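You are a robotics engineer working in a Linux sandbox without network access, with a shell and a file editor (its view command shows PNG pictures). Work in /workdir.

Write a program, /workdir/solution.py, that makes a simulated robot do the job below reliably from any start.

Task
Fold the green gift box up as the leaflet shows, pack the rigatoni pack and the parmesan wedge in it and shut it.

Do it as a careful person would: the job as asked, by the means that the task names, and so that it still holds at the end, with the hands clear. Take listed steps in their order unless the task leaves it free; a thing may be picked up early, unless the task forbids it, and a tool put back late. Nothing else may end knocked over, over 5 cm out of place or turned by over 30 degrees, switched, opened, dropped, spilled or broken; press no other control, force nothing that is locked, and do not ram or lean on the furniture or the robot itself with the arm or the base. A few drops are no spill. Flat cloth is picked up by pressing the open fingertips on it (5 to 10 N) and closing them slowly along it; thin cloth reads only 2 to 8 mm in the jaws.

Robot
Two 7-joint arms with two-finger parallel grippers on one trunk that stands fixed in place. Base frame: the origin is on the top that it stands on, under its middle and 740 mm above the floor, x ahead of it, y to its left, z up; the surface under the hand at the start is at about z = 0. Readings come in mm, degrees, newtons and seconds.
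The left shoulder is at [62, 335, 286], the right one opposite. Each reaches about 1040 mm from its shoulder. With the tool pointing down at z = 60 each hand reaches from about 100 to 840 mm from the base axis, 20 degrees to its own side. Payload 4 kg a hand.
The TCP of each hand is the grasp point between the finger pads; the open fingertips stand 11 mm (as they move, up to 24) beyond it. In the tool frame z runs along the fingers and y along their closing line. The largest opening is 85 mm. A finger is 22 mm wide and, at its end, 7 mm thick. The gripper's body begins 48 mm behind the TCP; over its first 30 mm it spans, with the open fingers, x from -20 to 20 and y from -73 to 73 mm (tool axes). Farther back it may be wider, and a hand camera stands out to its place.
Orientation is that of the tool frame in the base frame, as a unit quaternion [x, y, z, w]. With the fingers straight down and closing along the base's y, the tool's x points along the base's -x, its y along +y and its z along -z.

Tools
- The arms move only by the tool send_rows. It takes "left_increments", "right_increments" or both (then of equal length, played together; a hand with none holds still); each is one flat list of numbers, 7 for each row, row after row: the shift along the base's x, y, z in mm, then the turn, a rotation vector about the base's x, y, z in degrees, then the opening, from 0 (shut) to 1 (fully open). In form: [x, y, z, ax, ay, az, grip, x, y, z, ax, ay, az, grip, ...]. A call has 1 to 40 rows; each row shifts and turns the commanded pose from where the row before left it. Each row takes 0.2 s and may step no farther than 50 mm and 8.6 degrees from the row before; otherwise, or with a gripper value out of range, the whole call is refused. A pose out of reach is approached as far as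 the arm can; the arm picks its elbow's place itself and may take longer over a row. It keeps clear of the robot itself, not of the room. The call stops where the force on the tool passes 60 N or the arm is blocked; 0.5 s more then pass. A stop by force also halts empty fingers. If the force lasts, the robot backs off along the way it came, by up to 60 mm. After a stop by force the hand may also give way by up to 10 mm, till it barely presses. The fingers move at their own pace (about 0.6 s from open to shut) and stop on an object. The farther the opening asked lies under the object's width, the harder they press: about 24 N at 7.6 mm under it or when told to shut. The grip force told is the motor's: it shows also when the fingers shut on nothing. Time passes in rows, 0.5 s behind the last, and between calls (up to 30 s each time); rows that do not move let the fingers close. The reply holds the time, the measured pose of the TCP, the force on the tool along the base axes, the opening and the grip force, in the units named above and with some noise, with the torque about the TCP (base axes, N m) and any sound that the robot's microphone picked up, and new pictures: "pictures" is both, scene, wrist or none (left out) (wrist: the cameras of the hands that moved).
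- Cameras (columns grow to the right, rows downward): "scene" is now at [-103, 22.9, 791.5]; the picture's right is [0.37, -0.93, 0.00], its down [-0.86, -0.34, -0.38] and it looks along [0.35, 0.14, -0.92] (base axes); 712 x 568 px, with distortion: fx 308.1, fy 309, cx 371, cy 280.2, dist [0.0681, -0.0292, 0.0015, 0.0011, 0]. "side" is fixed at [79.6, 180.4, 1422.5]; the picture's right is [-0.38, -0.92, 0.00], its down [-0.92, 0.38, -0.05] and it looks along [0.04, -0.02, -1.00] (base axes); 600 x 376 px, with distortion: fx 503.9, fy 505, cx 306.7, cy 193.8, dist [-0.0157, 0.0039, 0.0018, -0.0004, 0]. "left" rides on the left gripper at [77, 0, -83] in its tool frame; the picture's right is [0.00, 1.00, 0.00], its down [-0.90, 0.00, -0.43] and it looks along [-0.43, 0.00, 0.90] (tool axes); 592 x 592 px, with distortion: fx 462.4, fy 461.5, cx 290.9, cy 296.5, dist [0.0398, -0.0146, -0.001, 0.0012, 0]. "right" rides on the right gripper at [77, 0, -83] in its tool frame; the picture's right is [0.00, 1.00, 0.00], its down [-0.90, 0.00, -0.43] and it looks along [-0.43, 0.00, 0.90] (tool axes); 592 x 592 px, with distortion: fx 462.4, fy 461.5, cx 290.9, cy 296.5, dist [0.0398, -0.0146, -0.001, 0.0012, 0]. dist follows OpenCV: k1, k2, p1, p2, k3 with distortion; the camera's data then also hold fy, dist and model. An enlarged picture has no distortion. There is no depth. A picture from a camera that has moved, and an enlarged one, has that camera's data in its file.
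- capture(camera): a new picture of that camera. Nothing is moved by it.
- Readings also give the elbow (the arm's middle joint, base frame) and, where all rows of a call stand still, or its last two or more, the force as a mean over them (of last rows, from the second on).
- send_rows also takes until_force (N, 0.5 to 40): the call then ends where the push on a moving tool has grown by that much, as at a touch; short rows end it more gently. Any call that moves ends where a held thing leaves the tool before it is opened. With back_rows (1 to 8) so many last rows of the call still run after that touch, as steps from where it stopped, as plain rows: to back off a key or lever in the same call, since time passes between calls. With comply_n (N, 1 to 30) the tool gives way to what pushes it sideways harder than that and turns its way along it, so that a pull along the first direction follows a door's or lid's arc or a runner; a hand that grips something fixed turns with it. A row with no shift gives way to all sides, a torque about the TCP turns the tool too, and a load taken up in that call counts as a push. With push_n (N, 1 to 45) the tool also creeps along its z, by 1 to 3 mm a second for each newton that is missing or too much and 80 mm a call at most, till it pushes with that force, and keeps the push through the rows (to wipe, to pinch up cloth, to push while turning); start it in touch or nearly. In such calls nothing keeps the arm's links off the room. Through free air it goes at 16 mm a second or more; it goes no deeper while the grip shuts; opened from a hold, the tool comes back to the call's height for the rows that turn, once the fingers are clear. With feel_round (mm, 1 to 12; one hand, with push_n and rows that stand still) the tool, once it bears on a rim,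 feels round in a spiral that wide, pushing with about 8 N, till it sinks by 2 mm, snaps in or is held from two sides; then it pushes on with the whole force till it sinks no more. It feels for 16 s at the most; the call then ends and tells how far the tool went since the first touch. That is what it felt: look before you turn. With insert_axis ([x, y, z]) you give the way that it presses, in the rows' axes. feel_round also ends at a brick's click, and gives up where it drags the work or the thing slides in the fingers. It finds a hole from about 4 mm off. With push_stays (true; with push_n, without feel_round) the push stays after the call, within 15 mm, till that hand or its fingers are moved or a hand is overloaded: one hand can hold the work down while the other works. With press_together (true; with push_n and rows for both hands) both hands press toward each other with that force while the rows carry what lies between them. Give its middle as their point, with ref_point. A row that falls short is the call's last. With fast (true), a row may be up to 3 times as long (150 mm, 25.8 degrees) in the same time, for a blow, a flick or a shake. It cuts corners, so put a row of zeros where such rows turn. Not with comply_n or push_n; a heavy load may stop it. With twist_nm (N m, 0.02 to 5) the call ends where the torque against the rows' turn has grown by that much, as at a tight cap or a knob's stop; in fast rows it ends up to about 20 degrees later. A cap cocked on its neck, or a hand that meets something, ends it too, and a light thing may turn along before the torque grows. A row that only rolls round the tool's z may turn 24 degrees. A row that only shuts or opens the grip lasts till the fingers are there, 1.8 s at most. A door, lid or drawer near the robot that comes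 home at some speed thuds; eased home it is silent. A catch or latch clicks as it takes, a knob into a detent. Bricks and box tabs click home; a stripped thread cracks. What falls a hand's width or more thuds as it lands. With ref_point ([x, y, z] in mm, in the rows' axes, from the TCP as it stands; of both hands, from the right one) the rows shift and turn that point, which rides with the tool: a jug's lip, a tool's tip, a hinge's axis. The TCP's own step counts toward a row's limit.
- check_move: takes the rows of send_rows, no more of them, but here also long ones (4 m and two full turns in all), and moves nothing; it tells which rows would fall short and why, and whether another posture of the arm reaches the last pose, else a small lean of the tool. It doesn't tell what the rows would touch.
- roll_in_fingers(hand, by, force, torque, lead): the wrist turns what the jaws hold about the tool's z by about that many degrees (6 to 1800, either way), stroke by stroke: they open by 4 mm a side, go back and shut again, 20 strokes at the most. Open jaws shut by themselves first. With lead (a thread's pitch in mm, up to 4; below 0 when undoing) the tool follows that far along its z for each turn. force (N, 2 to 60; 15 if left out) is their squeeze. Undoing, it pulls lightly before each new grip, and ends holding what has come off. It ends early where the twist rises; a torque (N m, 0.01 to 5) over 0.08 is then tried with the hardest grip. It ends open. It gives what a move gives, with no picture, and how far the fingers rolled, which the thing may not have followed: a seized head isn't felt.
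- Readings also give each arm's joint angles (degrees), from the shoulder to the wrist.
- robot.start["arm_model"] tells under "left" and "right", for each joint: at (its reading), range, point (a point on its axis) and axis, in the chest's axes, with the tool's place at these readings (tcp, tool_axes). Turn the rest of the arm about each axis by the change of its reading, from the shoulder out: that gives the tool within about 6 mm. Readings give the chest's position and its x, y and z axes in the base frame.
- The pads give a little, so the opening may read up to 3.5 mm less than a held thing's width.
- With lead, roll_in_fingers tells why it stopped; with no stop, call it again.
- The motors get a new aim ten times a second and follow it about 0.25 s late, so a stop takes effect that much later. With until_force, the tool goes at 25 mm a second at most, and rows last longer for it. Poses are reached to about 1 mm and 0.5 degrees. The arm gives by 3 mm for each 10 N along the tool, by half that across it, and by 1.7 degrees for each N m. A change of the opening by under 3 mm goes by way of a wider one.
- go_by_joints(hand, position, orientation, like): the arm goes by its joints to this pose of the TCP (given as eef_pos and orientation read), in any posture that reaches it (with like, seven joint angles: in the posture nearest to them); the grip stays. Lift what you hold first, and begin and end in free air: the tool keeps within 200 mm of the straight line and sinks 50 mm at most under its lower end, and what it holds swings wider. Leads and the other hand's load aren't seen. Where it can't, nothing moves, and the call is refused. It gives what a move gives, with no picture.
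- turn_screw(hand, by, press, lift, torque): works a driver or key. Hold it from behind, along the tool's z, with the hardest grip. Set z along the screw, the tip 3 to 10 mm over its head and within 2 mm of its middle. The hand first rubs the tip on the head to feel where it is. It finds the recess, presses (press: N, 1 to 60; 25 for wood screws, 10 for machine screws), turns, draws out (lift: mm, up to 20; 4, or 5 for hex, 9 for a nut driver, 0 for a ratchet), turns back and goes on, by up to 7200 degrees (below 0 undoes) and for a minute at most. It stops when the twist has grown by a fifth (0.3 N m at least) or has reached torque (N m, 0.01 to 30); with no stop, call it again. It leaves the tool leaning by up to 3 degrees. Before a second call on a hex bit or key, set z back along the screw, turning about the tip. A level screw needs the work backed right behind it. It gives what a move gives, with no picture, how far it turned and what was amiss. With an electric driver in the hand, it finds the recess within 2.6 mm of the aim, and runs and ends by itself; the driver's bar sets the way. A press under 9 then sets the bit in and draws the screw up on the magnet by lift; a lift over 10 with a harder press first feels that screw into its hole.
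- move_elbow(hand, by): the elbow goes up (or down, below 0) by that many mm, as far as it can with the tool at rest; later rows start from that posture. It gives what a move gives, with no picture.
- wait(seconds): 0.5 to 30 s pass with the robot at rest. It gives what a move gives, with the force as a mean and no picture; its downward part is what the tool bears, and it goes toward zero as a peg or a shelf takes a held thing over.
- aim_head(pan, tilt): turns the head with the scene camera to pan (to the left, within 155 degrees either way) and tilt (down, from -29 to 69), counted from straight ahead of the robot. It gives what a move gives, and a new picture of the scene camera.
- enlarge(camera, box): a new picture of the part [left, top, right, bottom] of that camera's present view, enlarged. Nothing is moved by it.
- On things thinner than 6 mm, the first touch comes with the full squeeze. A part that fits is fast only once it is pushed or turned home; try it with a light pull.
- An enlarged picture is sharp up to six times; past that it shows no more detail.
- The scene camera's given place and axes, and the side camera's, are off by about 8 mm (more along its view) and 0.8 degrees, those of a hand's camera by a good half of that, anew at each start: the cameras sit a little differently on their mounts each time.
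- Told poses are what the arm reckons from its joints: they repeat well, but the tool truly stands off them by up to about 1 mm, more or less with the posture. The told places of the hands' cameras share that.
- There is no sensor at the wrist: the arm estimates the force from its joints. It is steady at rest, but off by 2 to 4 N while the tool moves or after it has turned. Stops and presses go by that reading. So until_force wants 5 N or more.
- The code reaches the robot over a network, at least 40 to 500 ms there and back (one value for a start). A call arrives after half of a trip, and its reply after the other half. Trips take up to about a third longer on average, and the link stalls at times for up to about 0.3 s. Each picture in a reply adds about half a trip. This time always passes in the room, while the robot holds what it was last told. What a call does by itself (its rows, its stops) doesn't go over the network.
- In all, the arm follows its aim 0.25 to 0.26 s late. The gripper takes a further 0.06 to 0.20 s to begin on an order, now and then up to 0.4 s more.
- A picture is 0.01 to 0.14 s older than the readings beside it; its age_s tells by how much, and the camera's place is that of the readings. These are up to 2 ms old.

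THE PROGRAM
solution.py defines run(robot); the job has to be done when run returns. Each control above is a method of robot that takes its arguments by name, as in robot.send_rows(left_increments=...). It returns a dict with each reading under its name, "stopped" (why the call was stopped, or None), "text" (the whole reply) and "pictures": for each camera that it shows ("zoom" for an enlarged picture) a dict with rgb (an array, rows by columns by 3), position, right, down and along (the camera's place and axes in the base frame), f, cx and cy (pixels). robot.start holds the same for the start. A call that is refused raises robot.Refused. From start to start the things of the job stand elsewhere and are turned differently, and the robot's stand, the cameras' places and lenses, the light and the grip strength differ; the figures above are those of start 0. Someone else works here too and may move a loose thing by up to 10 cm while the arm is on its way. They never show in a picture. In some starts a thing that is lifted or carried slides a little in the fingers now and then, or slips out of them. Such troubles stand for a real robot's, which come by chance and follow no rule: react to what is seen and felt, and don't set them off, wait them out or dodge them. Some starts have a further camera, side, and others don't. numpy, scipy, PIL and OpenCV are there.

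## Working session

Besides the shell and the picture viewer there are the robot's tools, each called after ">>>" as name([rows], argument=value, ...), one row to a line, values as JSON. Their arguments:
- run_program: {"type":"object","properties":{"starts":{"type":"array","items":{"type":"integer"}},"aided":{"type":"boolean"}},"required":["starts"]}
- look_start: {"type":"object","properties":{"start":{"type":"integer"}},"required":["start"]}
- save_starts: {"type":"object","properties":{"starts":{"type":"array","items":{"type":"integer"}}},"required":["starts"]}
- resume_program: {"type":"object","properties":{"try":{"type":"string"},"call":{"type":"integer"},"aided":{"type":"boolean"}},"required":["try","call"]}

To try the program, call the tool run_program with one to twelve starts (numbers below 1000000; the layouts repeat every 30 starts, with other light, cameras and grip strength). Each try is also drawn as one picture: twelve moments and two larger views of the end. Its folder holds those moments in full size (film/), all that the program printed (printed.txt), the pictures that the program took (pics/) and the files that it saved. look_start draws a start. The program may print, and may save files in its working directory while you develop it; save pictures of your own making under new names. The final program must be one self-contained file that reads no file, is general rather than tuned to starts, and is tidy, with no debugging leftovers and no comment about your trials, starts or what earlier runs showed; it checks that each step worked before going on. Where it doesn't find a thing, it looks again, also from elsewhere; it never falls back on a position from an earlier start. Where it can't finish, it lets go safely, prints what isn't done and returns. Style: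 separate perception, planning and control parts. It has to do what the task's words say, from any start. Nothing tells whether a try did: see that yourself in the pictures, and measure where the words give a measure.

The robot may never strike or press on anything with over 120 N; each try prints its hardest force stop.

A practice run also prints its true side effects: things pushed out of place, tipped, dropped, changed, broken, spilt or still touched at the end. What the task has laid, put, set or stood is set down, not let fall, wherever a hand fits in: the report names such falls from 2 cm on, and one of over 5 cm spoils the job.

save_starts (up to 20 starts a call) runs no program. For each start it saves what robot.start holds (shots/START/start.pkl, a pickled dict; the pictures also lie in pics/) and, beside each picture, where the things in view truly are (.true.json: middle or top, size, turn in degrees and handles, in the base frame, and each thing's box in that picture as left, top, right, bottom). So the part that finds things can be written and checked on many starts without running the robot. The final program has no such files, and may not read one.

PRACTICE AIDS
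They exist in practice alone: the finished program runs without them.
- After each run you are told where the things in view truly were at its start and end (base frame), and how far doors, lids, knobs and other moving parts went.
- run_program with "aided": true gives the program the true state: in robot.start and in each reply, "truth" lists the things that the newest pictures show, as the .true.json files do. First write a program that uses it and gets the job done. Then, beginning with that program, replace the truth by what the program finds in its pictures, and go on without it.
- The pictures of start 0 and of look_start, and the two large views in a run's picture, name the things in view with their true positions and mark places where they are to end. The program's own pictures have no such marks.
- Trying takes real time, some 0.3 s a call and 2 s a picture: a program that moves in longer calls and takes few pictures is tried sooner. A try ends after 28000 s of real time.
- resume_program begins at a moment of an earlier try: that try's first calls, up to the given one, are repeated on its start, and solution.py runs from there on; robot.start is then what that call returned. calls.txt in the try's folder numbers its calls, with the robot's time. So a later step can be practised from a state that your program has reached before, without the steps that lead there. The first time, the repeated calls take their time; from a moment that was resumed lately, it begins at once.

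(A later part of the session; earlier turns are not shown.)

>>> run_program(starts=[8,21,14,27,9,20], aided=true)

```text
start 8: the program ran to its end; ended at 1043 s after 442 calls; force stops 1, the hardest at 60 N; side effects: none; picture: runs/051_start8/film.png
truly, at the start (base frame, mm): green gift box middle [38.0, 162.0, 2.0], turned -101.0 degrees; rigatoni pack middle [193.0, 416.0, 10.0], turned 119.0 degrees; green gift box inside top [41.0, 162.0, 3.0], turned -101.0 degrees; parmesan wedge middle [143.0, -113.0, 9.0], turned -157.0 degrees; leaflet middle [466.0, 205.0, 133.0], turned -88.0 degrees; green gift box tuck flap middle [282.0, 113.0, 2.0], turned to -0.0 degrees (shut 90.0, open 0.0); green gift box lid middle [204.0, 129.0, 2.0], turned to -0.0 degrees (shut 90.0, open 0.0); green gift box right lid wing middle [184.0, 31.0, 2.0], turned to 0.0 degrees (shut 90.0, open 0.0); green gift box left lid wing middle [224.0, 227.0, 2.0], turned to 0.0 degrees (shut 90.0, open 0.0); green gift box back wall middle [122.0, 145.0, 2.0], turned to -0.0 degrees (shut 90.0, open 0.0); green gift box right back ear middle [98.0, 39.0, 2.0], turned to 0.0 degrees (shut 90.0, open 0.0); green gift box left back ear middle [142.0, 252.0, 2.0], turned to 0.0 degrees (shut 90.0, open 0.0)
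truly, at the end (base frame, mm): green gift box middle [293.0, -3.0, 2.0], turned -87.0 degrees; rigatoni pack middle [295.0, -3.0, 13.0], turned 93.0 degrees; green gift box inside top [297.0, -2.0, 3.0], turned -87.0 degrees; parmesan wedge middle [297.0, -13.0, 31.0], turned -87.0 degrees; green gift box left wall top middle [288.0, 82.0, 65.0], turned to 87.4 degrees (shut 90.0, open 0.0); green gift box left lid wing middle [293.0, 72.0, 73.0], turned to 96.2 degrees (shut 90.0, open 0.0); green gift box right wall top middle [299.0, -88.0, 65.0], turned to 79.0 degrees (shut 90.0, open 0.0); green gift box right lid wing middle [302.0, -78.0, 73.0], turned to 94.1 degrees (shut 90.0, open 0.0); green gift box tuck flap middle [263.0, -4.0, 148.0], turned to -49.5 degrees (shut 90.0, open 0.0); green gift box left outer wall middle [288.0, 86.0, 33.0], turned to 89.5 degrees (shut 90.0, open 0.0); leaflet middle [469.0, 204.0, 133.0], turned -87.0 degrees; green gift box left inner wall middle [289.0, 79.0, 34.0], turned to 92.0 degrees (shut 90.0, open 0.0); green gift box left back ear middle [322.0, 84.0, 34.0], turned to 89.4 degrees (shut 90.0, open 0.0); green gift box right outer wall middle [299.0, -91.0, 33.0], turned to 89.6 degrees (shut 90.0, open 0.0); green gift box left front ear middle [258.0, 81.0, 32.0], turned to 89.5 degrees (shut 90.0, open 0.0); green gift box right front ear middle [268.0, -89.0, 32.0], turned to 89.5 degrees (shut 90.0, open 0.0)
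truly, parts that move: green gift box tuck flap turns from 90 (shut) to 0 (open) degrees: -0 at the start, -94.8 to 110.1 on the way, -49.5 at the end; green gift box lid turns from 90 (shut) to 0 (open) degrees: -0 at the start, -40.2 to 101.7 on the way, 63.6 at the end; green gift box right lid wing turns from 90 (shut) to 0 (open) degrees: 0 at the start, 0 to 157.8 on the way, 94.1 at the end; green gift box left lid wing turns from 90 (shut) to 0 (open) degrees: 0 at the start, -1.1 to 161.3 on the way, 96.2 at the end; green gift box back wall turns from 90 (shut) to 0 (open) degrees: -0 at the start, -0.1 to 146.9 on the way, 83.7 at the end; green gift box right back ear turns from 90 (shut) to 0 (open) degrees: 0 at the start, -25.2 to 149.1 on the way, 89.5 at the end; green gift box left back ear turns from 90 (shut) to 0 (open) degrees: 0 at the start, -25.2 to 147.7 on the way, 89.4 at the end; green gift box left outer wall turns from 90 (shut) to 0 (open) degrees: -0 at the start, -4.3 to 90.4 on the way, 89.5 at the end
fold the left ears: stopped in row 12 (right hand): the force on the tool passed its limit at 60 N (the readings are from after the stop); the commanded pose is now the measured one
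done 441

start 21: the program ran to its end; ended at 1112 s after 474 calls; force stops 1, the hardest at 62 N; side effects: none; picture: runs/051_start21/film.png
truly, at the start (base frame, mm): green gift box middle [152.0, 156.0, 2.0], turned -59.0 degrees; rigatoni pack middle [409.0, 495.0, 10.0], turned 40.0 degrees; green gift box inside top [155.0, 158.0, 3.0], turned -59.0 degrees; parmesan wedge middle [381.0, -88.0, 9.0], turned 97.0 degrees; leaflet middle [527.0, 166.0, 133.0], turned -91.0 degrees; green gift box right inner wall middle [248.0, -7.0, 2.0], turned to 0.0 degrees (shut 90.0, open 0.0); green gift box right back ear middle [279.0, 105.0, 2.0], turned to 0.0 degrees (shut 90.0, open 0.0); green gift box right wall top middle [231.0, 23.0, 2.0], turned to 0.0 degrees (shut 90.0, open 0.0); green gift box right lid wing middle [349.0, 156.0, 2.0], turned to 0.0 degrees (shut 90.0, open 0.0); green gift box right outer wall middle [213.0, 52.0, 2.0], turned to -0.0 degrees (shut 90.0, open 0.0); green gift box back wall middle [225.0, 199.0, 2.0], turned to -0.0 degrees (shut 90.0, open 0.0); green gift box right front ear middle [135.0, 19.0, 2.0], turned to -0.0 degrees (shut 90.0, open 0.0); green gift box lid middle [297.0, 242.0, 2.0], turned to -0.0 degrees (shut 90.0, open 0.0); green gift box tuck flap middle [366.0, 283.0, 2.0], turned to -0.0 degrees (shut 90.0, open 0.0); green gift box front wall middle [78.0, 112.0, 2.0], turned to 0.0 degrees (shut 90.0, open 0.0); green gift box left lid wing middle [246.0, 328.0, 2.0], turned to 0.0 degrees (shut 90.0, open 0.0)
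truly, at the end (base frame, mm): green gift box middle [295.0, -1.0, 2.0], turned -92.0 degrees; rigatoni pack middle [291.0, -2.0, 13.0], turned 86.0 degrees; green gift box inside top [299.0, -1.0, 3.0], turned -92.0 degrees; parmesan wedge middle [295.0, 6.0, 31.0], turned 88.0 degrees; green gift box left lid wing middle [301.0, 74.0, 75.0], turned to 96.5 degrees (shut 90.0, open 0.0); green gift box left wall top middle [298.0, 85.0, 65.0], turned to 81.2 degrees (shut 90.0, open 0.0); green gift box right lid wing middle [295.0, -76.0, 75.0], turned to 93.4 degrees (shut 90.0, open 0.0); green gift box right wall top middle [291.0, -86.0, 65.0], turned to 84.4 degrees (shut 90.0, open 0.0); green gift box tuck flap middle [246.0, 1.0, 141.0], turned to -3.4 degrees (shut 90.0, open 0.0); green gift box left front ear middle [264.0, 86.0, 34.0], turned to 89.4 degrees (shut 90.0, open 0.0); green gift box left outer wall middle [298.0, 88.0, 33.0], turned to 89.6 degrees (shut 90.0, open 0.0); green gift box left inner wall middle [298.0, 81.0, 35.0], turned to 98.1 degrees (shut 90.0, open 0.0); green gift box right outer wall middle [291.0, -89.0, 33.0], turned to 89.5 degrees (shut 90.0, open 0.0); green gift box left back ear middle [331.0, 83.0, 34.0], turned to 89.4 degrees (shut 90.0, open 0.0); green gift box right front ear middle [257.0, -84.0, 34.0], turned to 89.4 degrees (shut 90.0, open 0.0); green gift box right inner wall middle [291.0, -82.0, 34.0], turned to 94.9 degrees (shut 90.0, open 0.0)
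truly, parts that move: green gift box right inner wall turns from 90 (shut) to 0 (open) degrees: 0 at the start, 0 to 110 on the way, 94.9 at the end; green gift box right back ear turns from 90 (shut) to 0 (open) degrees: 0 at the start, -27.8 to 148.2 on the way, 89.7 at the end; green gift box right wall top turns from 90 (shut) to 0 (open) degrees: 0 at the start, -0.7 to 99.4 on the way, 84.4 at the end; green gift box right lid wing turns from 90 (shut) to 0 (open) degrees: 0 at the start, -0.3 to 157.1 on the way, 93.4 at the end; green gift box right outer wall turns from 90 (shut) to 0 (open) degrees: -0 at the start, -3.1 to 90.4 on the way, 89.5 at the end; green gift box back wall turns from 90 (shut) to 0 (open) degrees: -0 at the start, -0.1 to 148 on the way, 84.5 at the end; green gift box right front ear turns from 90 (shut) to 0 (open) degrees: -0 at the start, -40.3 to 147.5 on the way, 89.4 at the end; green gift box lid turns from 90 (shut) to 0 (open) degrees: -0 at the start, -41.3 to 97.7 on the way, 61.1 at the end
roll the right wall: the tabs did not click home
shut the lid: stopped in row 4 (right hand): the force on the tool passed its limit at 62 N (the readings are from after the stop); the commanded pose is now the measured one
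shut the lid: the box is not to be seen
FAILED 16 shut the lid call 473

start 14: the program ran to its end; ended at 135 s after 70 calls; force stops 2, the hardest at 60 N; side effects: none; picture: runs/051_start14/film.png
truly, at the start (base frame, mm): green gift box middle [102.0, 167.0, 2.0], turned -126.0 degrees; rigatoni pack middle [324.0, 333.0, 10.0], turned -68.0 degrees; green gift box inside top [105.0, 164.0, 3.0], turned -126.0 degrees; parmesan wedge middle [221.0, -122.0, 9.0], turned 177.0 degrees; leaflet middle [506.0, 81.0, 133.0], turned -83.0 degrees; green gift box tuck flap middle [304.0, 21.0, 2.0], turned to -0.0 degrees (shut 90.0, open 0.0); green gift box lid middle [239.0, 68.0, 2.0], turned to -0.0 degrees (shut 90.0, open 0.0); green gift box left lid wing middle [298.0, 149.0, 2.0], turned to 0.0 degrees (shut 90.0, open 0.0); green gift box right lid wing middle [181.0, -14.0, 2.0], turned to 0.0 degrees (shut 90.0, open 0.0); green gift box back wall middle [171.0, 117.0, 2.0], turned to -0.0 degrees (shut 90.0, open 0.0); green gift box left back ear middle [234.0, 206.0, 2.0], turned to 0.0 degrees (shut 90.0, open 0.0); green gift box right back ear middle [107.0, 29.0, 2.0], turned to 0.0 degrees (shut 90.0, open 0.0)
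truly, at the end (base frame, mm): green gift box middle [113.0, 93.0, 2.0], turned -129.0 degrees; rigatoni pack middle [321.0, 348.0, 10.0], turned 0.0 degrees; green gift box inside top [116.0, 90.0, 3.0], turned -129.0 degrees; parmesan wedge middle [310.0, -353.0, 9.0], turned 160.0 degrees; green gift box left inner wall middle [231.0, 240.0, 2.0], turned to -0.0 degrees (shut 90.0, open 0.0); green gift box left wall top middle [210.0, 214.0, 2.0], turned to 0.1 degrees (shut 90.0, open 0.0); green gift box left back ear middle [247.0, 125.0, 2.0], turned to 1.4 degrees (shut 90.0, open 0.0); green gift box left outer wall middle [188.0, 186.0, 2.0], turned to 0.0 degrees (shut 90.0, open 0.0); green gift box tuck flap middle [307.0, -63.0, 2.0], turned to 0.7 degrees (shut 90.0, open 0.0); green gift box right lid wing middle [182.0, -92.0, 2.0], turned to 0.9 degrees (shut 90.0, open 0.0); green gift box left lid wing middle [308.0, 65.0, 2.0], turned to 1.4 degrees (shut 90.0, open 0.0); green gift box left front ear middle [115.0, 230.0, 2.0], turned to 0.1 degrees (shut 90.0, open 0.0); leaflet middle [506.0, 81.0, 133.0], turned -83.0 degrees; green gift box lid middle [245.0, -13.0, 2.0], turned to 0.1 degrees (shut 90.0, open 0.0); green gift box back wall middle [180.0, 39.0, 2.0], turned to -0.1 degrees (shut 90.0, open 0.0); green gift box right back ear middle [110.0, -45.0, 2.0], turned to 0.7 degrees (shut 90.0, open 0.0)
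truly, parts that move: green gift box tuck flap turns from 90 (shut) to 0 (open) degrees: -0 at the start, -0 to 0.7 on the way, 0.7 at the end; green gift box lid turns from 90 (shut) to 0 (open) degrees: -0 at the start, -0 to 0.1 on the way, 0.1 at the end; green gift box left lid wing turns from 90 (shut) to 0 (open) degrees: 0 at the start, 0 to 1.4 on the way, 1.4 at the end; green gift box right lid wing turns from 90 (shut) to 0 (open) degrees: 0 at the start, 0 to 0.9 on the way, 0.9 at the end; green gift box back wall turns from 90 (shut) to 0 (open) degrees: -0 at the start, -0.1 to -0 on the way, -0.1 at the end; green gift box left back ear turns from 90 (shut) to 0 (open) degrees: 0 at the start, 0 to 1.4 on the way, 1.4 at the end; green gift box right back ear turns from 90 (shut) to 0 (open) degrees: 0 at the start, 0 to 0.7 on the way, 0.7 at the end; green gift box left wall top turns from 90 (shut) to 0 (open) degrees: 0 at the start, 0 to 0.1 on the way, 0.1 at the end
slide the blank to the middle: stopped in row 19 (left hand): the force on the tool passed its limit at 60 N (the readings are from after the stop); the commanded pose is now the measured one
slide the blank to the middle: stopped in row 24 (left hand): the force on the tool passed its limit at 60 N (the readings are from after the stop); the commanded pose is now the measured one
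FAILED 3 slide the blank to the middle call 68

start 27: the program ran to its end; ended at 93 s after 47 calls; force stops 2, the hardest at 60 N; side effects: none; picture: runs/051_start27/film.png
truly, at the start (base frame, mm): green gift box middle [152.0, -148.0, 2.0], turned -56.0 degrees; rigatoni pack middle [256.0, 202.0, 10.0], turned 121.0 degrees; green gift box inside top [155.0, -146.0, 3.0], turned -56.0 degrees; parmesan wedge middle [401.0, -357.0, 9.0], turned -98.0 degrees; leaflet middle [516.0, 34.0, 133.0], turned -87.0 degrees; green gift box tuck flap middle [359.0, -8.0, 2.0], turned to -0.0 degrees (shut 90.0, open 0.0); green gift box lid middle [292.0, -53.0, 2.0], turned to -0.0 degrees (shut 90.0, open 0.0); green gift box right lid wing middle [348.0, -136.0, 2.0], turned to 0.0 degrees (shut 90.0, open 0.0); green gift box left lid wing middle [236.0, 30.0, 2.0], turned to 0.0 degrees (shut 90.0, open 0.0); green gift box back wall middle [223.0, -100.0, 2.0], turned to -0.0 degrees (shut 90.0, open 0.0); green gift box right back ear middle [282.0, -191.0, 2.0], turned to 0.0 degrees (shut 90.0, open 0.0); green gift box left back ear middle [161.0, -11.0, 2.0], turned to 0.0 degrees (shut 90.0, open 0.0); green gift box right outer wall middle [219.0, -247.0, 2.0], turned to -0.0 degrees (shut 90.0, open 0.0); green gift box left outer wall middle [85.0, -48.0, 2.0], turned to -0.0 degrees (shut 90.0, open 0.0); green gift box right wall top middle [238.0, -276.0, 2.0], turned to 0.0 degrees (shut 90.0, open 0.0); green gift box left wall top middle [65.0, -19.0, 2.0], turned to 0.0 degrees (shut 90.0, open 0.0)
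truly, at the end (base frame, mm): green gift box middle [116.0, -71.0, 2.0], turned -55.0 degrees; rigatoni pack middle [327.0, 348.0, 10.0], turned -180.0 degrees; green gift box inside top [119.0, -68.0, 3.0], turned -55.0 degrees; parmesan wedge middle [401.0, -357.0, 9.0], turned -98.0 degrees; green gift box right inner wall middle [225.0, -225.0, 2.0], turned to 0.0 degrees (shut 90.0, open 0.0); green gift box right wall top middle [206.0, -197.0, 2.0], turned to 0.1 degrees (shut 90.0, open 0.0); green gift box right outer wall middle [185.0, -169.0, 2.0], turned to 0.1 degrees (shut 90.0, open 0.0); green gift box right back ear middle [247.0, -111.0, 2.0], turned to 1.1 degrees (shut 90.0, open 0.0); green gift box left lid wing middle [196.0, 109.0, 2.0], turned to 0.5 degrees (shut 90.0, open 0.0); green gift box tuck flap middle [320.0, 74.0, 2.0], turned to 0.4 degrees (shut 90.0, open 0.0); green gift box right lid wing middle [312.0, -54.0, 2.0], turned to 1.4 degrees (shut 90.0, open 0.0); green gift box right front ear middle [110.0, -208.0, 2.0], turned to 0.1 degrees (shut 90.0, open 0.0); green gift box lid middle [254.0, 27.0, 2.0], turned to 0.0 degrees (shut 90.0, open 0.0); green gift box left back ear middle [122.0, 67.0, 2.0], turned to 0.4 degrees (shut 90.0, open 0.0); green gift box back wall middle [186.0, -21.0, 2.0], turned to -0.0 degrees (shut 90.0, open 0.0); leaflet middle [516.0, 34.0, 133.0], turned -87.0 degrees
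truly, parts that move: green gift box tuck flap turns from 90 (shut) to 0 (open) degrees: -0 at the start, -0 to 0.4 on the way, 0.4 at the end; green gift box lid turns from 90 (shut) to 0 (open) degrees: -0 at the start, -0 to -0 on the way, 0 at the end; green gift box right lid wing turns from 90 (shut) to 0 (open) degrees: 0 at the start, 0 to 1.4 on the way, 1.4 at the end; green gift box left lid wing turns from 90 (shut) to 0 (open) degrees: 0 at the start, 0 to 0.5 on the way, 0.5 at the end; green gift box back wall turns from 90 (shut) to 0 (open) degrees: -0 at the start, -0.1 to -0 on the way, -0 at the end; green gift box right back ear turns from 90 (shut) to 0 (open) degrees: 0 at the start, 0 to 1.1 on the way, 1.1 at the end; green gift box left back ear turns from 90 (shut) to 0 (open) degrees: 0 at the start, 0 to 0.4 on the way, 0.4 at the end; green gift box right outer wall turns from 90 (shut) to 0 (open) degrees: -0 at the start, -0 to 0.1 on the way, 0.1 at the end
slide the blank to the middle: stopped in row 20 (right hand): the force on the tool passed its limit at 60 N (the readings are from after the stop); the commanded pose is now the measured one
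slide the blank to the middle: stopped in row 23 (right hand): the force on the tool passed its limit at 60 N (the readings are from after the stop); the commanded pose is now the measured one
FAILED 3 slide the blank to the middle call 45

start 9: the program ran to its end; ended at 169 s after 71 calls; force stops 2, the hardest at 60 N; side effects: none; picture: runs/051_start9/film.png
truly, at the start (base frame, mm): green gift box middle [107.0, -149.0, 2.0], turned -86.0 degrees; rigatoni pack middle [154.0, 175.0, 10.0], turned -40.0 degrees; green gift box inside top [111.0, -149.0, 3.0], turned -86.0 degrees; parmesan wedge middle [382.0, -307.0, 9.0], turned 172.0 degrees; leaflet middle [508.0, 30.0, 133.0], turned -93.0 degrees; green gift box tuck flap middle [356.0, -133.0, 2.0], turned to -0.0 degrees (shut 90.0, open 0.0); green gift box left lid wing middle [270.0, -38.0, 2.0], turned to 0.0 degrees (shut 90.0, open 0.0); green gift box lid middle [276.0, -138.0, 2.0], turned to -0.0 degrees (shut 90.0, open 0.0); green gift box right lid wing middle [283.0, -238.0, 2.0], turned to 0.0 degrees (shut 90.0, open 0.0)
truly, at the end (base frame, mm): green gift box middle [85.0, -67.0, 2.0], turned -84.0 degrees; rigatoni pack middle [299.0, 348.0, 10.0], turned 0.0 degrees; green gift box inside top [89.0, -67.0, 3.0], turned -84.0 degrees; parmesan wedge middle [337.0, -354.0, 9.0], turned 20.0 degrees; green gift box right lid wing middle [264.0, -150.0, 2.0], turned to 1.4 degrees (shut 90.0, open 0.0); green gift box right back ear middle [180.0, -167.0, 2.0], turned to 0.5 degrees (shut 90.0, open 0.0); green gift box left lid wing middle [244.0, 49.0, 2.0], turned to 0.7 degrees (shut 90.0, open 0.0); green gift box lid middle [254.0,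 -50.0, 2.0], turned to 0.0 degrees (shut 90.0, open 0.0); green gift box tuck flap middle [333.0, -42.0, 2.0], turned to 0.6 degrees (shut 90.0, open 0.0); green gift box right wall top middle [101.0, -221.0, 2.0], turned to 0.0 degrees (shut 90.0, open 0.0); green gift box right inner wall middle [104.0, -255.0, 2.0], turned to -0.0 degrees (shut 90.0, open 0.0); green gift box right outer wall middle [97.0, -187.0, 2.0], turned to -0.0 degrees (shut 90.0, open 0.0); green gift box back wall middle [170.0, -59.0, 2.0], turned to -0.0 degrees (shut 90.0, open 0.0); green gift box left back ear middle [158.0, 49.0, 2.0], turned to 0.6 degrees (shut 90.0, open 0.0); leaflet middle [508.0, 30.0, 133.0], turned -93.0 degrees; green gift box left inner wall middle [66.0, 121.0, 2.0], turned to 0.0 degrees (shut 90.0, open 0.0)
truly, parts that move: green gift box tuck flap turns from 90 (shut) to 0 (open) degrees: -0 at the start, -0 to 0.6 on the way, 0.6 at the end; green gift box left lid wing turns from 90 (shut) to 0 (open) degrees: 0 at the start, 0 to 0.7 on the way, 0.7 at the end; green gift box lid turns from 90 (shut) to 0 (open) degrees: -0 at the start, -0 to -0 on the way, 0 at the end; green gift box right lid wing turns from 90 (shut) to 0 (open) degrees: 0 at the start, 0 to 1.4 on the way, 1.4 at the end; green gift box left inner wall turns from 90 (shut) to 0 (open) degrees: 0 at the start, 0 to 0 on the way, 0 at the end; green gift box left back ear turns from 90 (shut) to 0 (open) degrees: 0 at the start, 0 to 0.6 on the way, 0.6 at the end; green gift box left wall top turns from 90 (shut) to 0 (open) degrees: 0 at the start, 0 to 0 on the way, -0 at the end; green gift box left outer wall turns from 90 (shut) to 0 (open) degrees: -0 at the start, -0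 to -0 on the way, 0 at the end
slide the blank to the middle: stopped in row 15 (right hand): the force on the tool passed its limit at 60 N (the readings are from after the stop); the commanded pose is now the measured one
slide the blank to the middle: stopped in row 25 (right hand): the force on the tool passed its limit at 60 N (the readings are from after the stop); the commanded pose is now the measured one
FAILED 3 slide the blank to the middle call 69

start 20: the program ran to its end; ended at 286 s after 127 calls; force stops 1, the hardest at 60 N; side effects: none; picture: runs/051_start20/film.png
truly, at the start (base frame, mm): green gift box middle [35.0, 166.0, 2.0], turned -63.0 degrees; rigatoni pack middle [206.0, 456.0, 10.0], turned 115.0 degrees; green gift box inside top [39.0, 168.0, 3.0], turned -63.0 degrees; parmesan wedge middle [304.0, -52.0, 9.0], turned -62.0 degrees; leaflet middle [472.0, 250.0, 133.0], turned -89.0 degrees; green gift box right lid wing middle [232.0, 154.0, 2.0], turned to 0.0 degrees (shut 90.0, open 0.0); green gift box tuck flap middle [257.0, 279.0, 2.0], turned to -0.0 degrees (shut 90.0, open 0.0); green gift box right back ear middle [159.0, 107.0, 2.0], turned to 0.0 degrees (shut 90.0, open 0.0); green gift box lid middle [186.0, 243.0, 2.0], turned to -0.0 degrees (shut 90.0, open 0.0)
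truly, at the end (base frame, mm): green gift box middle [50.0, -38.0, 2.0], turned -68.0 degrees; rigatoni pack middle [306.0, 79.0, 12.0], turned -45.0 degrees; green gift box inside top [54.0, -37.0, 3.0], turned -68.0 degrees; parmesan wedge middle [303.0, -362.0, 9.0], turned -20.0 degrees; leaflet middle [472.0, 250.0, 133.0], turned -89.0 degrees; green gift box left lid wing middle [170.0, 118.0, 2.0], turned to 1.2 degrees (shut 90.0, open 0.0); green gift box tuck flap middle [281.0, 56.0, 2.0], turned to 0.0 degrees (shut 90.0, open 0.0); green gift box right lid wing middle [245.0, -67.0, 2.0], turned to 0.9 degrees (shut 90.0, open 0.0); green gift box right back ear middle [169.0, -107.0, 2.0], turned to 0.7 degrees (shut 90.0, open 0.0); green gift box right inner wall middle [121.0, -214.0, 2.0], turned to 0.1 degrees (shut 90.0, open 0.0); green gift box right wall top middle [109.0, -182.0, 2.0], turned to -0.0 degrees (shut 90.0, open 0.0); green gift box lid middle [207.0, 26.0, 2.0], turned to 0.1 degrees (shut 90.0, open 0.0); green gift box right outer wall middle [95.0, -149.0, 2.0], turned to 0.0 degrees (shut 90.0, open 0.0); green gift box left back ear middle [87.0, 94.0, 2.0], turned to 0.8 degrees (shut 90.0, open 0.0); green gift box back wall middle [130.0, -6.0, 2.0], turned to -0.1 degrees (shut 90.0, open 0.0); green gift box right front ear middle [13.0, -171.0, 2.0], turned to 0.1 degrees (shut 90.0, open 0.0)
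truly, parts that move: green gift box right lid wing turns from 90 (shut) to 0 (open) degrees: 0 at the start, 0 to 0.9 on the way, 0.9 at the end; green gift box tuck flap turns from 90 (shut) to 0 (open) degrees: -0 at the start, -0.4 to 0.4 on the way, 0 at the end; green gift box right back ear turns from 90 (shut) to 0 (open) degrees: 0 at the start, 0 to 0.7 on the way, 0.7 at the end; green gift box lid turns from 90 (shut) to 0 (open) degrees: -0 at the start, -0 to 0.1 on the way, 0.1 at the end; green gift box back wall turns from 90 (shut) to 0 (open) degrees: -0 at the start, -0.1 to -0 on the way, -0.1 at the end; green gift box left lid wing turns from 90 (shut) to 0 (open) degrees: 0 at the start, 0 to 1.4 on the way, 1.2 at the end; green gift box left back ear turns from 90 (shut) to 0 (open) degrees: 0 at the start, 0 to 0.9 on the way, 0.8 at the end; green gift box right outer wall turns from 90 (shut) to 0 (open) degrees: -0 at the start, -0 to -0 on the way, 0 at the end
fold the back wall: stopped in row 10 (left hand): the force on the tool passed its limit at 60 N (the readings are from after the stop); the commanded pose is now the measured one
fold the back wall: the edge of the tuck was not felt
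FAILED 4 fold the back wall call 124
```

```bash
cd /workdir; for s in 14 27 9 20; do echo "--- $s"; sed -n '/== 3/,$p' runs/051_start$s/log.txt | cut -c1-260; done
```

```text
--- 14
== 3 slide the blank to the middle call 45
  LOOK 1 call 47 true 101.9 166.5 -35.7 err -5.0 8.3 -0.7 share 0.79
TROUBLE stopped in row 19 (left hand): the force on the tool passed its limit at 60 N (the readings are from after the stop); the commanded pose is now the measured one t=99 |l e=[0. 0. 0.] F=[0 0 2] w=53.2 q=[ 58  34  -2 129   6  18 -12] |r e=[0. 0. 0.] F=[ 0
elbow t=111 |r e=[-0.5 -0.5  0.2] F=[ 0 -1  0] w=85.2 q=[ -1  -1 -28 124  -1  57 -27] | 108.1,127.1,-37.5,t0  ['right hand out of reach, approached as far as the arm can: row 1', 'stops so far: 1, the hardest at 60 N']
  LOOK 2 call 62 true 108.1 127.1 -37.5 err -5.5 7.8 -0.9 share 0.90
  LOOK 3 call 64 true 108.1 127.1 -37.5 err -5.5 7.8 -0.9 share 0.90
TROUBLE stopped in row 24 (left hand): the force on the tool passed its limit at 60 N (the readings are from after the stop); the commanded pose is now the measured one t=129 |l e=[0. 0. 0.] F=[3 2 3] w=50.0 q=[ 60  37  -5 119  10  24 -16] |r e=[0. 0. 0.] F=[ 
FAILED
--- 27
== 3 slide the blank to the middle call 30
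  LOOK 1 call 32 true 151.9 -147.8 33.9 err 11.1 0.2 0.1 share 0.89
TROUBLE stopped in row 20 (right hand): the force on the tool passed its limit at 60 N (the readings are from after the stop); the commanded pose is now the measured one t=70 |l e=[0. 0. 0.] F=[-2  2 -1] w=84.7 q=[  7  -4   8 122   1  62   0] |r e=[0. 0. 0.] F
  LOOK 2 call 40 true 136.7 -112.4 34.6 err 11.1 -0.2 0.2 share 0.91
  LOOK 3 call 42 true 136.7 -112.4 34.6 err 11.1 -0.1 0.2 share 0.91
TROUBLE stopped in row 23 (right hand): the force on the tool passed its limit at 60 N (the readings are from after the stop); the commanded pose is now the measured one t=88 |l e=[0. 0. 0.] F=[-1  1 -1] w=84.7 q=[  6  -4   8 122   0  62   1] |r e=[0. 0. 0.] F
FAILED
--- 9
== 3 slide the blank to the middle call 49
  LOOK 1 call 51 true 107.1 -149.2 3.7 err 7.0 13.5 0.1 share 0.82
TROUBLE stopped in row 15 (right hand): the force on the tool passed its limit at 60 N (the readings are from after the stop); the commanded pose is now the measured one t=132 |l e=[0. 0. 0.] F=[-1 -1 -1] w=85.2 q=[-13  -4 -12 121  -1  62   2] |r e=[0. 0. 0.] 
elbow t=140 |l e=[0.1 0.  0. ] F=[ 1 -1  0] w=85.2 q=[  0  -1 -28 124  -1  57 -27] | 103.1,-119.2,4.5,t0  ['left hand out of reach, approached as far as the arm can: row 1', 'stops so far: 1, the hardest at 60 N']
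  LOOK 2 call 62 true 103.1 -119.2 4.5 err 7.5 13.4 0.1 share 0.84
  LOOK 3 call 65 true 103.1 -119.2 4.5 err 7.5 13.5 0.1 share 0.84
TROUBLE stopped in row 25 (right hand): the force on the tool passed its limit at 60 N (the readings are from after the stop); the commanded pose is now the measured one t=163 |l e=[0. 0. 0.] F=[0 0 0] w=85.2 q=[ 10  -4  11 122   1  62   0] |r e=[0. 0. 0.] F=[
FAILED
--- 20
== 3 slide the blank to the middle call 51
  LOOK 1 call 53 true 34.8 166.2 27.0 err -8.8 8.8 -0.2 share 0.77
dragged [  6.9 -99.8] t=120 |l e=[-1.3  4.8  6.1] F=[-1 12 20] w=51.7 q=[ 48  42   0 119 -13  45 -12] | 40.9,32.0,23.9,t0 
  LOOK 2 call 61 true 41.1 31.3 23.9 err -9.3 8.9 -0.2 share 0.87
dragged [  5.8 -84.5] t=142 |l e=[-1.8  0.5  2.8] F=[ 0  7 11] w=52.7 q=[ 66  40  -4 114   3  33 -13] | 47.4,-77.0,21.5,t0 
  LOOK 3 call 71 true 47.3 -77.1 21.6 err -8.9 7.9 -0.2 share 0.88
dragged [-3.2 29. ] t=163 |r e=[ 1.7 -4.8  6.2] F=[-3 -7 17] w=51.7 q=[ 62  39 -13 117  21  27 -24] | 51.2,-39.1,22.1,t0 
  LOOK 4 call 81 true 50.8 -38.2 22.2 err -8.8 7.8 -0.0 share 0.89
  CALIB err -2.1 -0.1 0.1 [-0.6  0.1  0.   6.3  1.2  5.7] [-0.3 -0.2 -0.1 -4.3 -2.2  1.9] [-0.   0.1  0.1  0.2  0.  -4.8]
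  FOOT 374 true 376 y 250 yaw 1
== 4 fold the back wall call 97
hold t=220 |r e=[-0.1 -0.1 14.4] F=[-1 -3 38] w=0.0 q=[ 24  41 -32 136 -41  -2 -74] | 50.9,-38.3,22.2,t0 
  LOOK 5 call 103 true 50.9 -38.3 22.2 err -2.0 0.1 0.1 share 0.79
TROUBLE stopped in row 10 (left hand): the force on the tool passed its limit at 60 N (the readings are from after the stop); the commanded pose is now the measured one t=224 |l e=[0. 0. 0.] F=[-1 -2  4] w=85.7 q=[ 40  36  -3 120   1  25 114] |r e=[0. 0. 0.] F
  LOOK 6 call 113 true 50.1 -38.3 22.1 err -2.2 0.0 0.1 share 0.88 B -1/-0 L 1/0 T 1/0
hold t=269 |r e=[-0.  -0.1 14.3] F=[-3 -2 37] w=0.0 q=[ 24  41 -32 136 -35  -2 -79] | 50.1,-38.4,22.1,t0  ['stops so far: 1, the hardest at 60 N']
  LOOK 7 call 119 true 50.1 -38.4 22.1 err -2.2 0.1 0.1 share 0.79
TROUBLE the edge of the tuck was not felt t=277 |l e=[ 1.3 -0.8  1.8] F=[1 1 6] w=85.7 q=[ 39  36  -8 122   9  24 103] |r e=[-0.  -0.1 14.3] F=[-3 -2 37] w=0.0 q=[ 24  41 -32 136 -35  -2 -79] | 50.0,-38.2,22.1,t0  ['stops so far: 1, the hardest at 60 N']
FAILED
```

View /workdir/runs/051_start20/film.png

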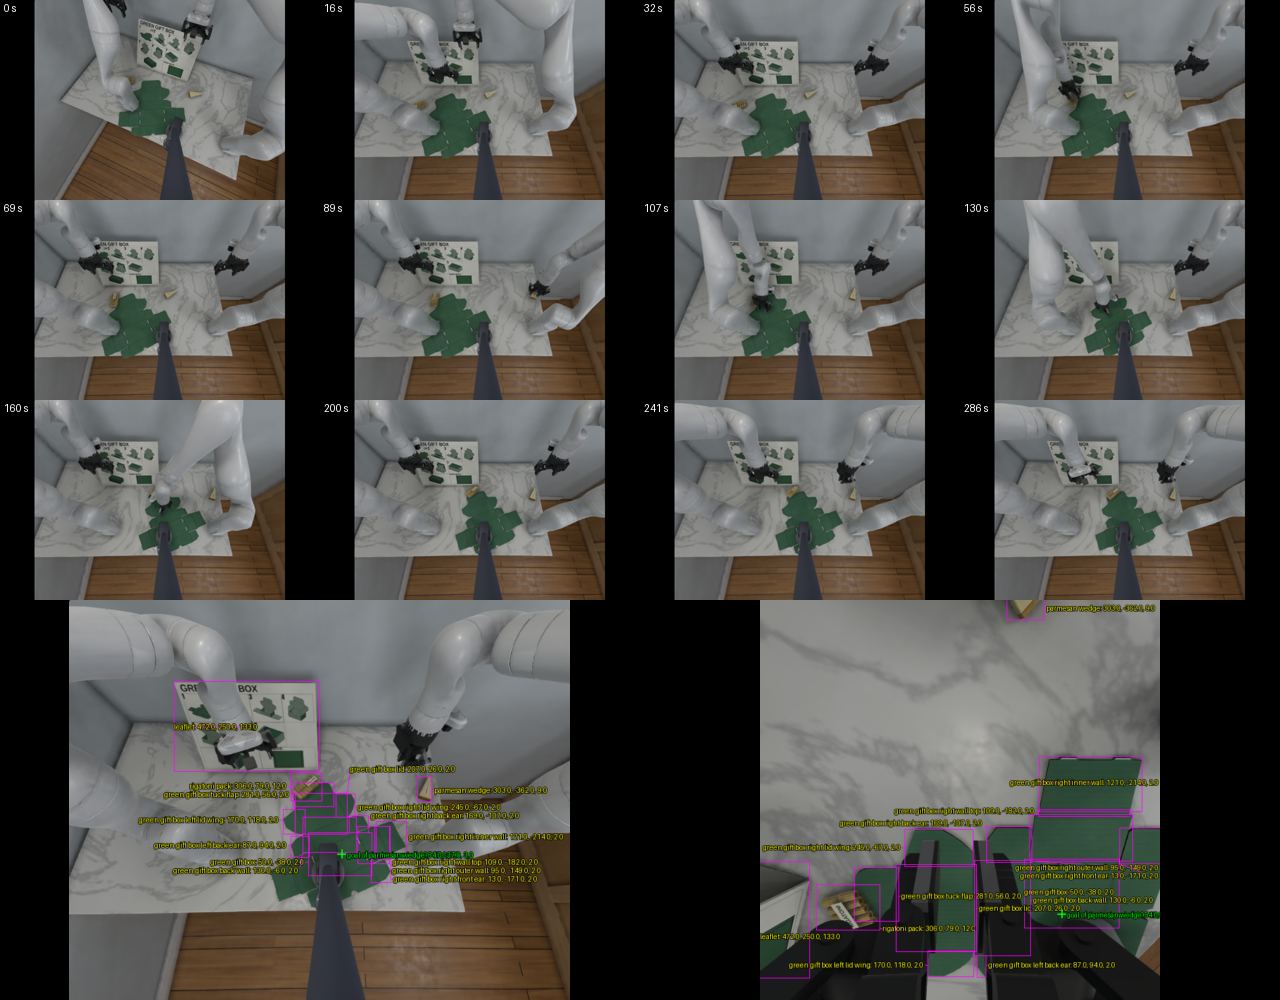

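```bash
cd /workdir; sed -n '1,/== 3/p' runs/051_start20/log.txt | cut -c1-220; grep TROUBLE runs/051_start{14,27,9}/log.txt | cut -c170-420
```

```text
== 0 find the blank call 1
elbow t=8 |l e=[-0.1  0.  -0.4] F=[-1  0  0] w=85.3 q=[ 119   20  112  126  -21   63 -175] | 34.9,166.1,27.0,t0  ['left hand out of reach, approached as far as the arm can: row 1']
  LOOK 0 call 9 true 34.8 166.2 27.0 err -8.7 8.9 -0.2 share 0.81
  FOOT 368 true 376 y 250 yaw 1
== 1 put the rigatoni pack aside call 10
  FOOD rigatoni pack ('left', 'scene', 'right') [204.2 450.1 -64.8] (array([-4.6,  4.2]), 0)
  FOOD rigatoni pack ['left'] [210.7 456.6 -64.5] (array([-1.4, -4.5]), 1)
  FOOD rigatoni pack ['left'] [210.8 454.8 -64.5] (array([-3.1, -3.8]), 1)
grip rigatoni pack t=49 |l e=[-1.7  1.5  3.4] F=[-2  2  0] w=54.0 q=[-36  46  49 142 -63  54  26] | 34.7,166.2,26.9,t0 
carried t=56 |l e=[1.4 0.6 3.4] F=[1 3 0] w=54.0 q=[ 21  39  34 130 -23  44  32] | 34.8,166.2,27.0,t0 
elbow t=64 |l e=[-0.3  0.6  0. ] F=[2 1 0] w=84.8 q=[ 60  -3  31 126   2  57 -31] | 34.9,166.1,27.0,t0  ['left hand out of reach, approached as far as the arm can: row 1']
  FOOD rigatoni pack ('left', 'scene', 'right') [248.7 345.1   0.3] (array([-3.3, -4.9]), 0)
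== 2 put the parmesan wedge aside call 30
  FOOD parmesan wedge ('right', 'scene', 'left') [291.6 -34.  -61. ] (array([-21.8,  -2.5]), 1)
  FOOD parmesan wedge ['right'] [296.7 -37.7 -62.3] (array([-16. ,   0.2]), 0)
  FOOD parmesan wedge ['right'] [295.5 -36.7 -62.2] (array([-17.5,  -0.3]), 0)
grip parmesan wedge t=84 |r e=[ 0.1 -0.2  1.1] F=[-1  1 -2] w=38.0 q=[  39   37  -10  122    4   21 -114] | 34.9,166.0,27.1,t0 
carried t=89 |r e=[-0.1 -0.9  1. ] F=[-1  2  0] w=38.0 q=[-27  30 -25 140  34  20 -48] | 34.7,166.2,26.9,t0 
elbow t=96 |r e=[-0.5 -1.3 -0.4] F=[-3  0 -1] w=85.3 q=[-32  -1 -58 124  -1  57 -45] | 34.9,166.1,27.0,t0  ['right hand out of reach, approached as far as the arm can: row 1']
  FOOD parmesan wedge ('right', 'scene', 'left') [ 290.7 -357.7  -19.1] (array([-13. ,  -0.1]), 1)
== 3 slide the blank to the middle call 51
 is now the measured one t=99 |l e=[0. 0. 0.] F=[0 0 2] w=53.2 q=[ 58  34  -2 129   6  18 -12] |r e=[0. 0. 0.] F=[ 0 -1  0] w=85.2 q=[-14  -4 -11 121  -1  62   3] | 108.0,127.0,-37.5,t0  ['stops so far: 1, the hardest at 60 N', 'stopped in row 19 (lef
 is now the measured one t=129 |l e=[0. 0. 0.] F=[3 2 3] w=50.0 q=[ 60  37  -5 119  10  24 -16] |r e=[0. 0. 0.] F=[ 0  0 -2] w=85.2 q=[  9  -4  10 122   1  62   1] | 113.0,93.1,-38.8,t0  ['stops so far: 2, the hardest at 60 N', 'stopped in row 24 (lef
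e is now the measured one t=70 |l e=[0. 0. 0.] F=[-2  2 -1] w=84.7 q=[  7  -4   8 122   1  62   0] |r e=[0. 0. 0.] F=[ 4  0 -3] w=63.5 q=[ 53  37  -1 120   4  23 -13] | 136.2,-112.4,34.7,t0  ['stops so far: 1, the hardest at 60 N', 'stopped in row 20 
e is now the measured one t=88 |l e=[0. 0. 0.] F=[-1  1 -1] w=84.7 q=[  6  -4   8 122   0  62   1] |r e=[0. 0. 0.] F=[4 0 1] w=49.8 q=[ 60  38   0 115   2  26 -10] | 116.2,-70.9,35.3,t0  ['stops so far: 2, the hardest at 60 N', 'stopped in row 23 (rig
 is now the measured one t=132 |l e=[0. 0. 0.] F=[-1 -1 -1] w=85.2 q=[-13  -4 -12 121  -1  62   2] |r e=[0. 0. 0.] F=[-2  0  1] w=48.5 q=[ 49  33   2 132   0  15  -8] | 103.0,-119.1,4.5,t0  ['stops so far: 1, the hardest at 60 N', 'stopped in row 15 (
 is now the measured one t=163 |l e=[0. 0. 0.] F=[0 0 0] w=85.2 q=[ 10  -4  11 122   1  62   0] |r e=[0. 0. 0.] F=[-1 -1  4] w=40.8 q=[ 59  35   7 126  -8  20  -4] | 85.2,-67.6,5.7,t0  ['stops so far: 2, the hardest at 60 N', 'stopped in row 25 (right
```

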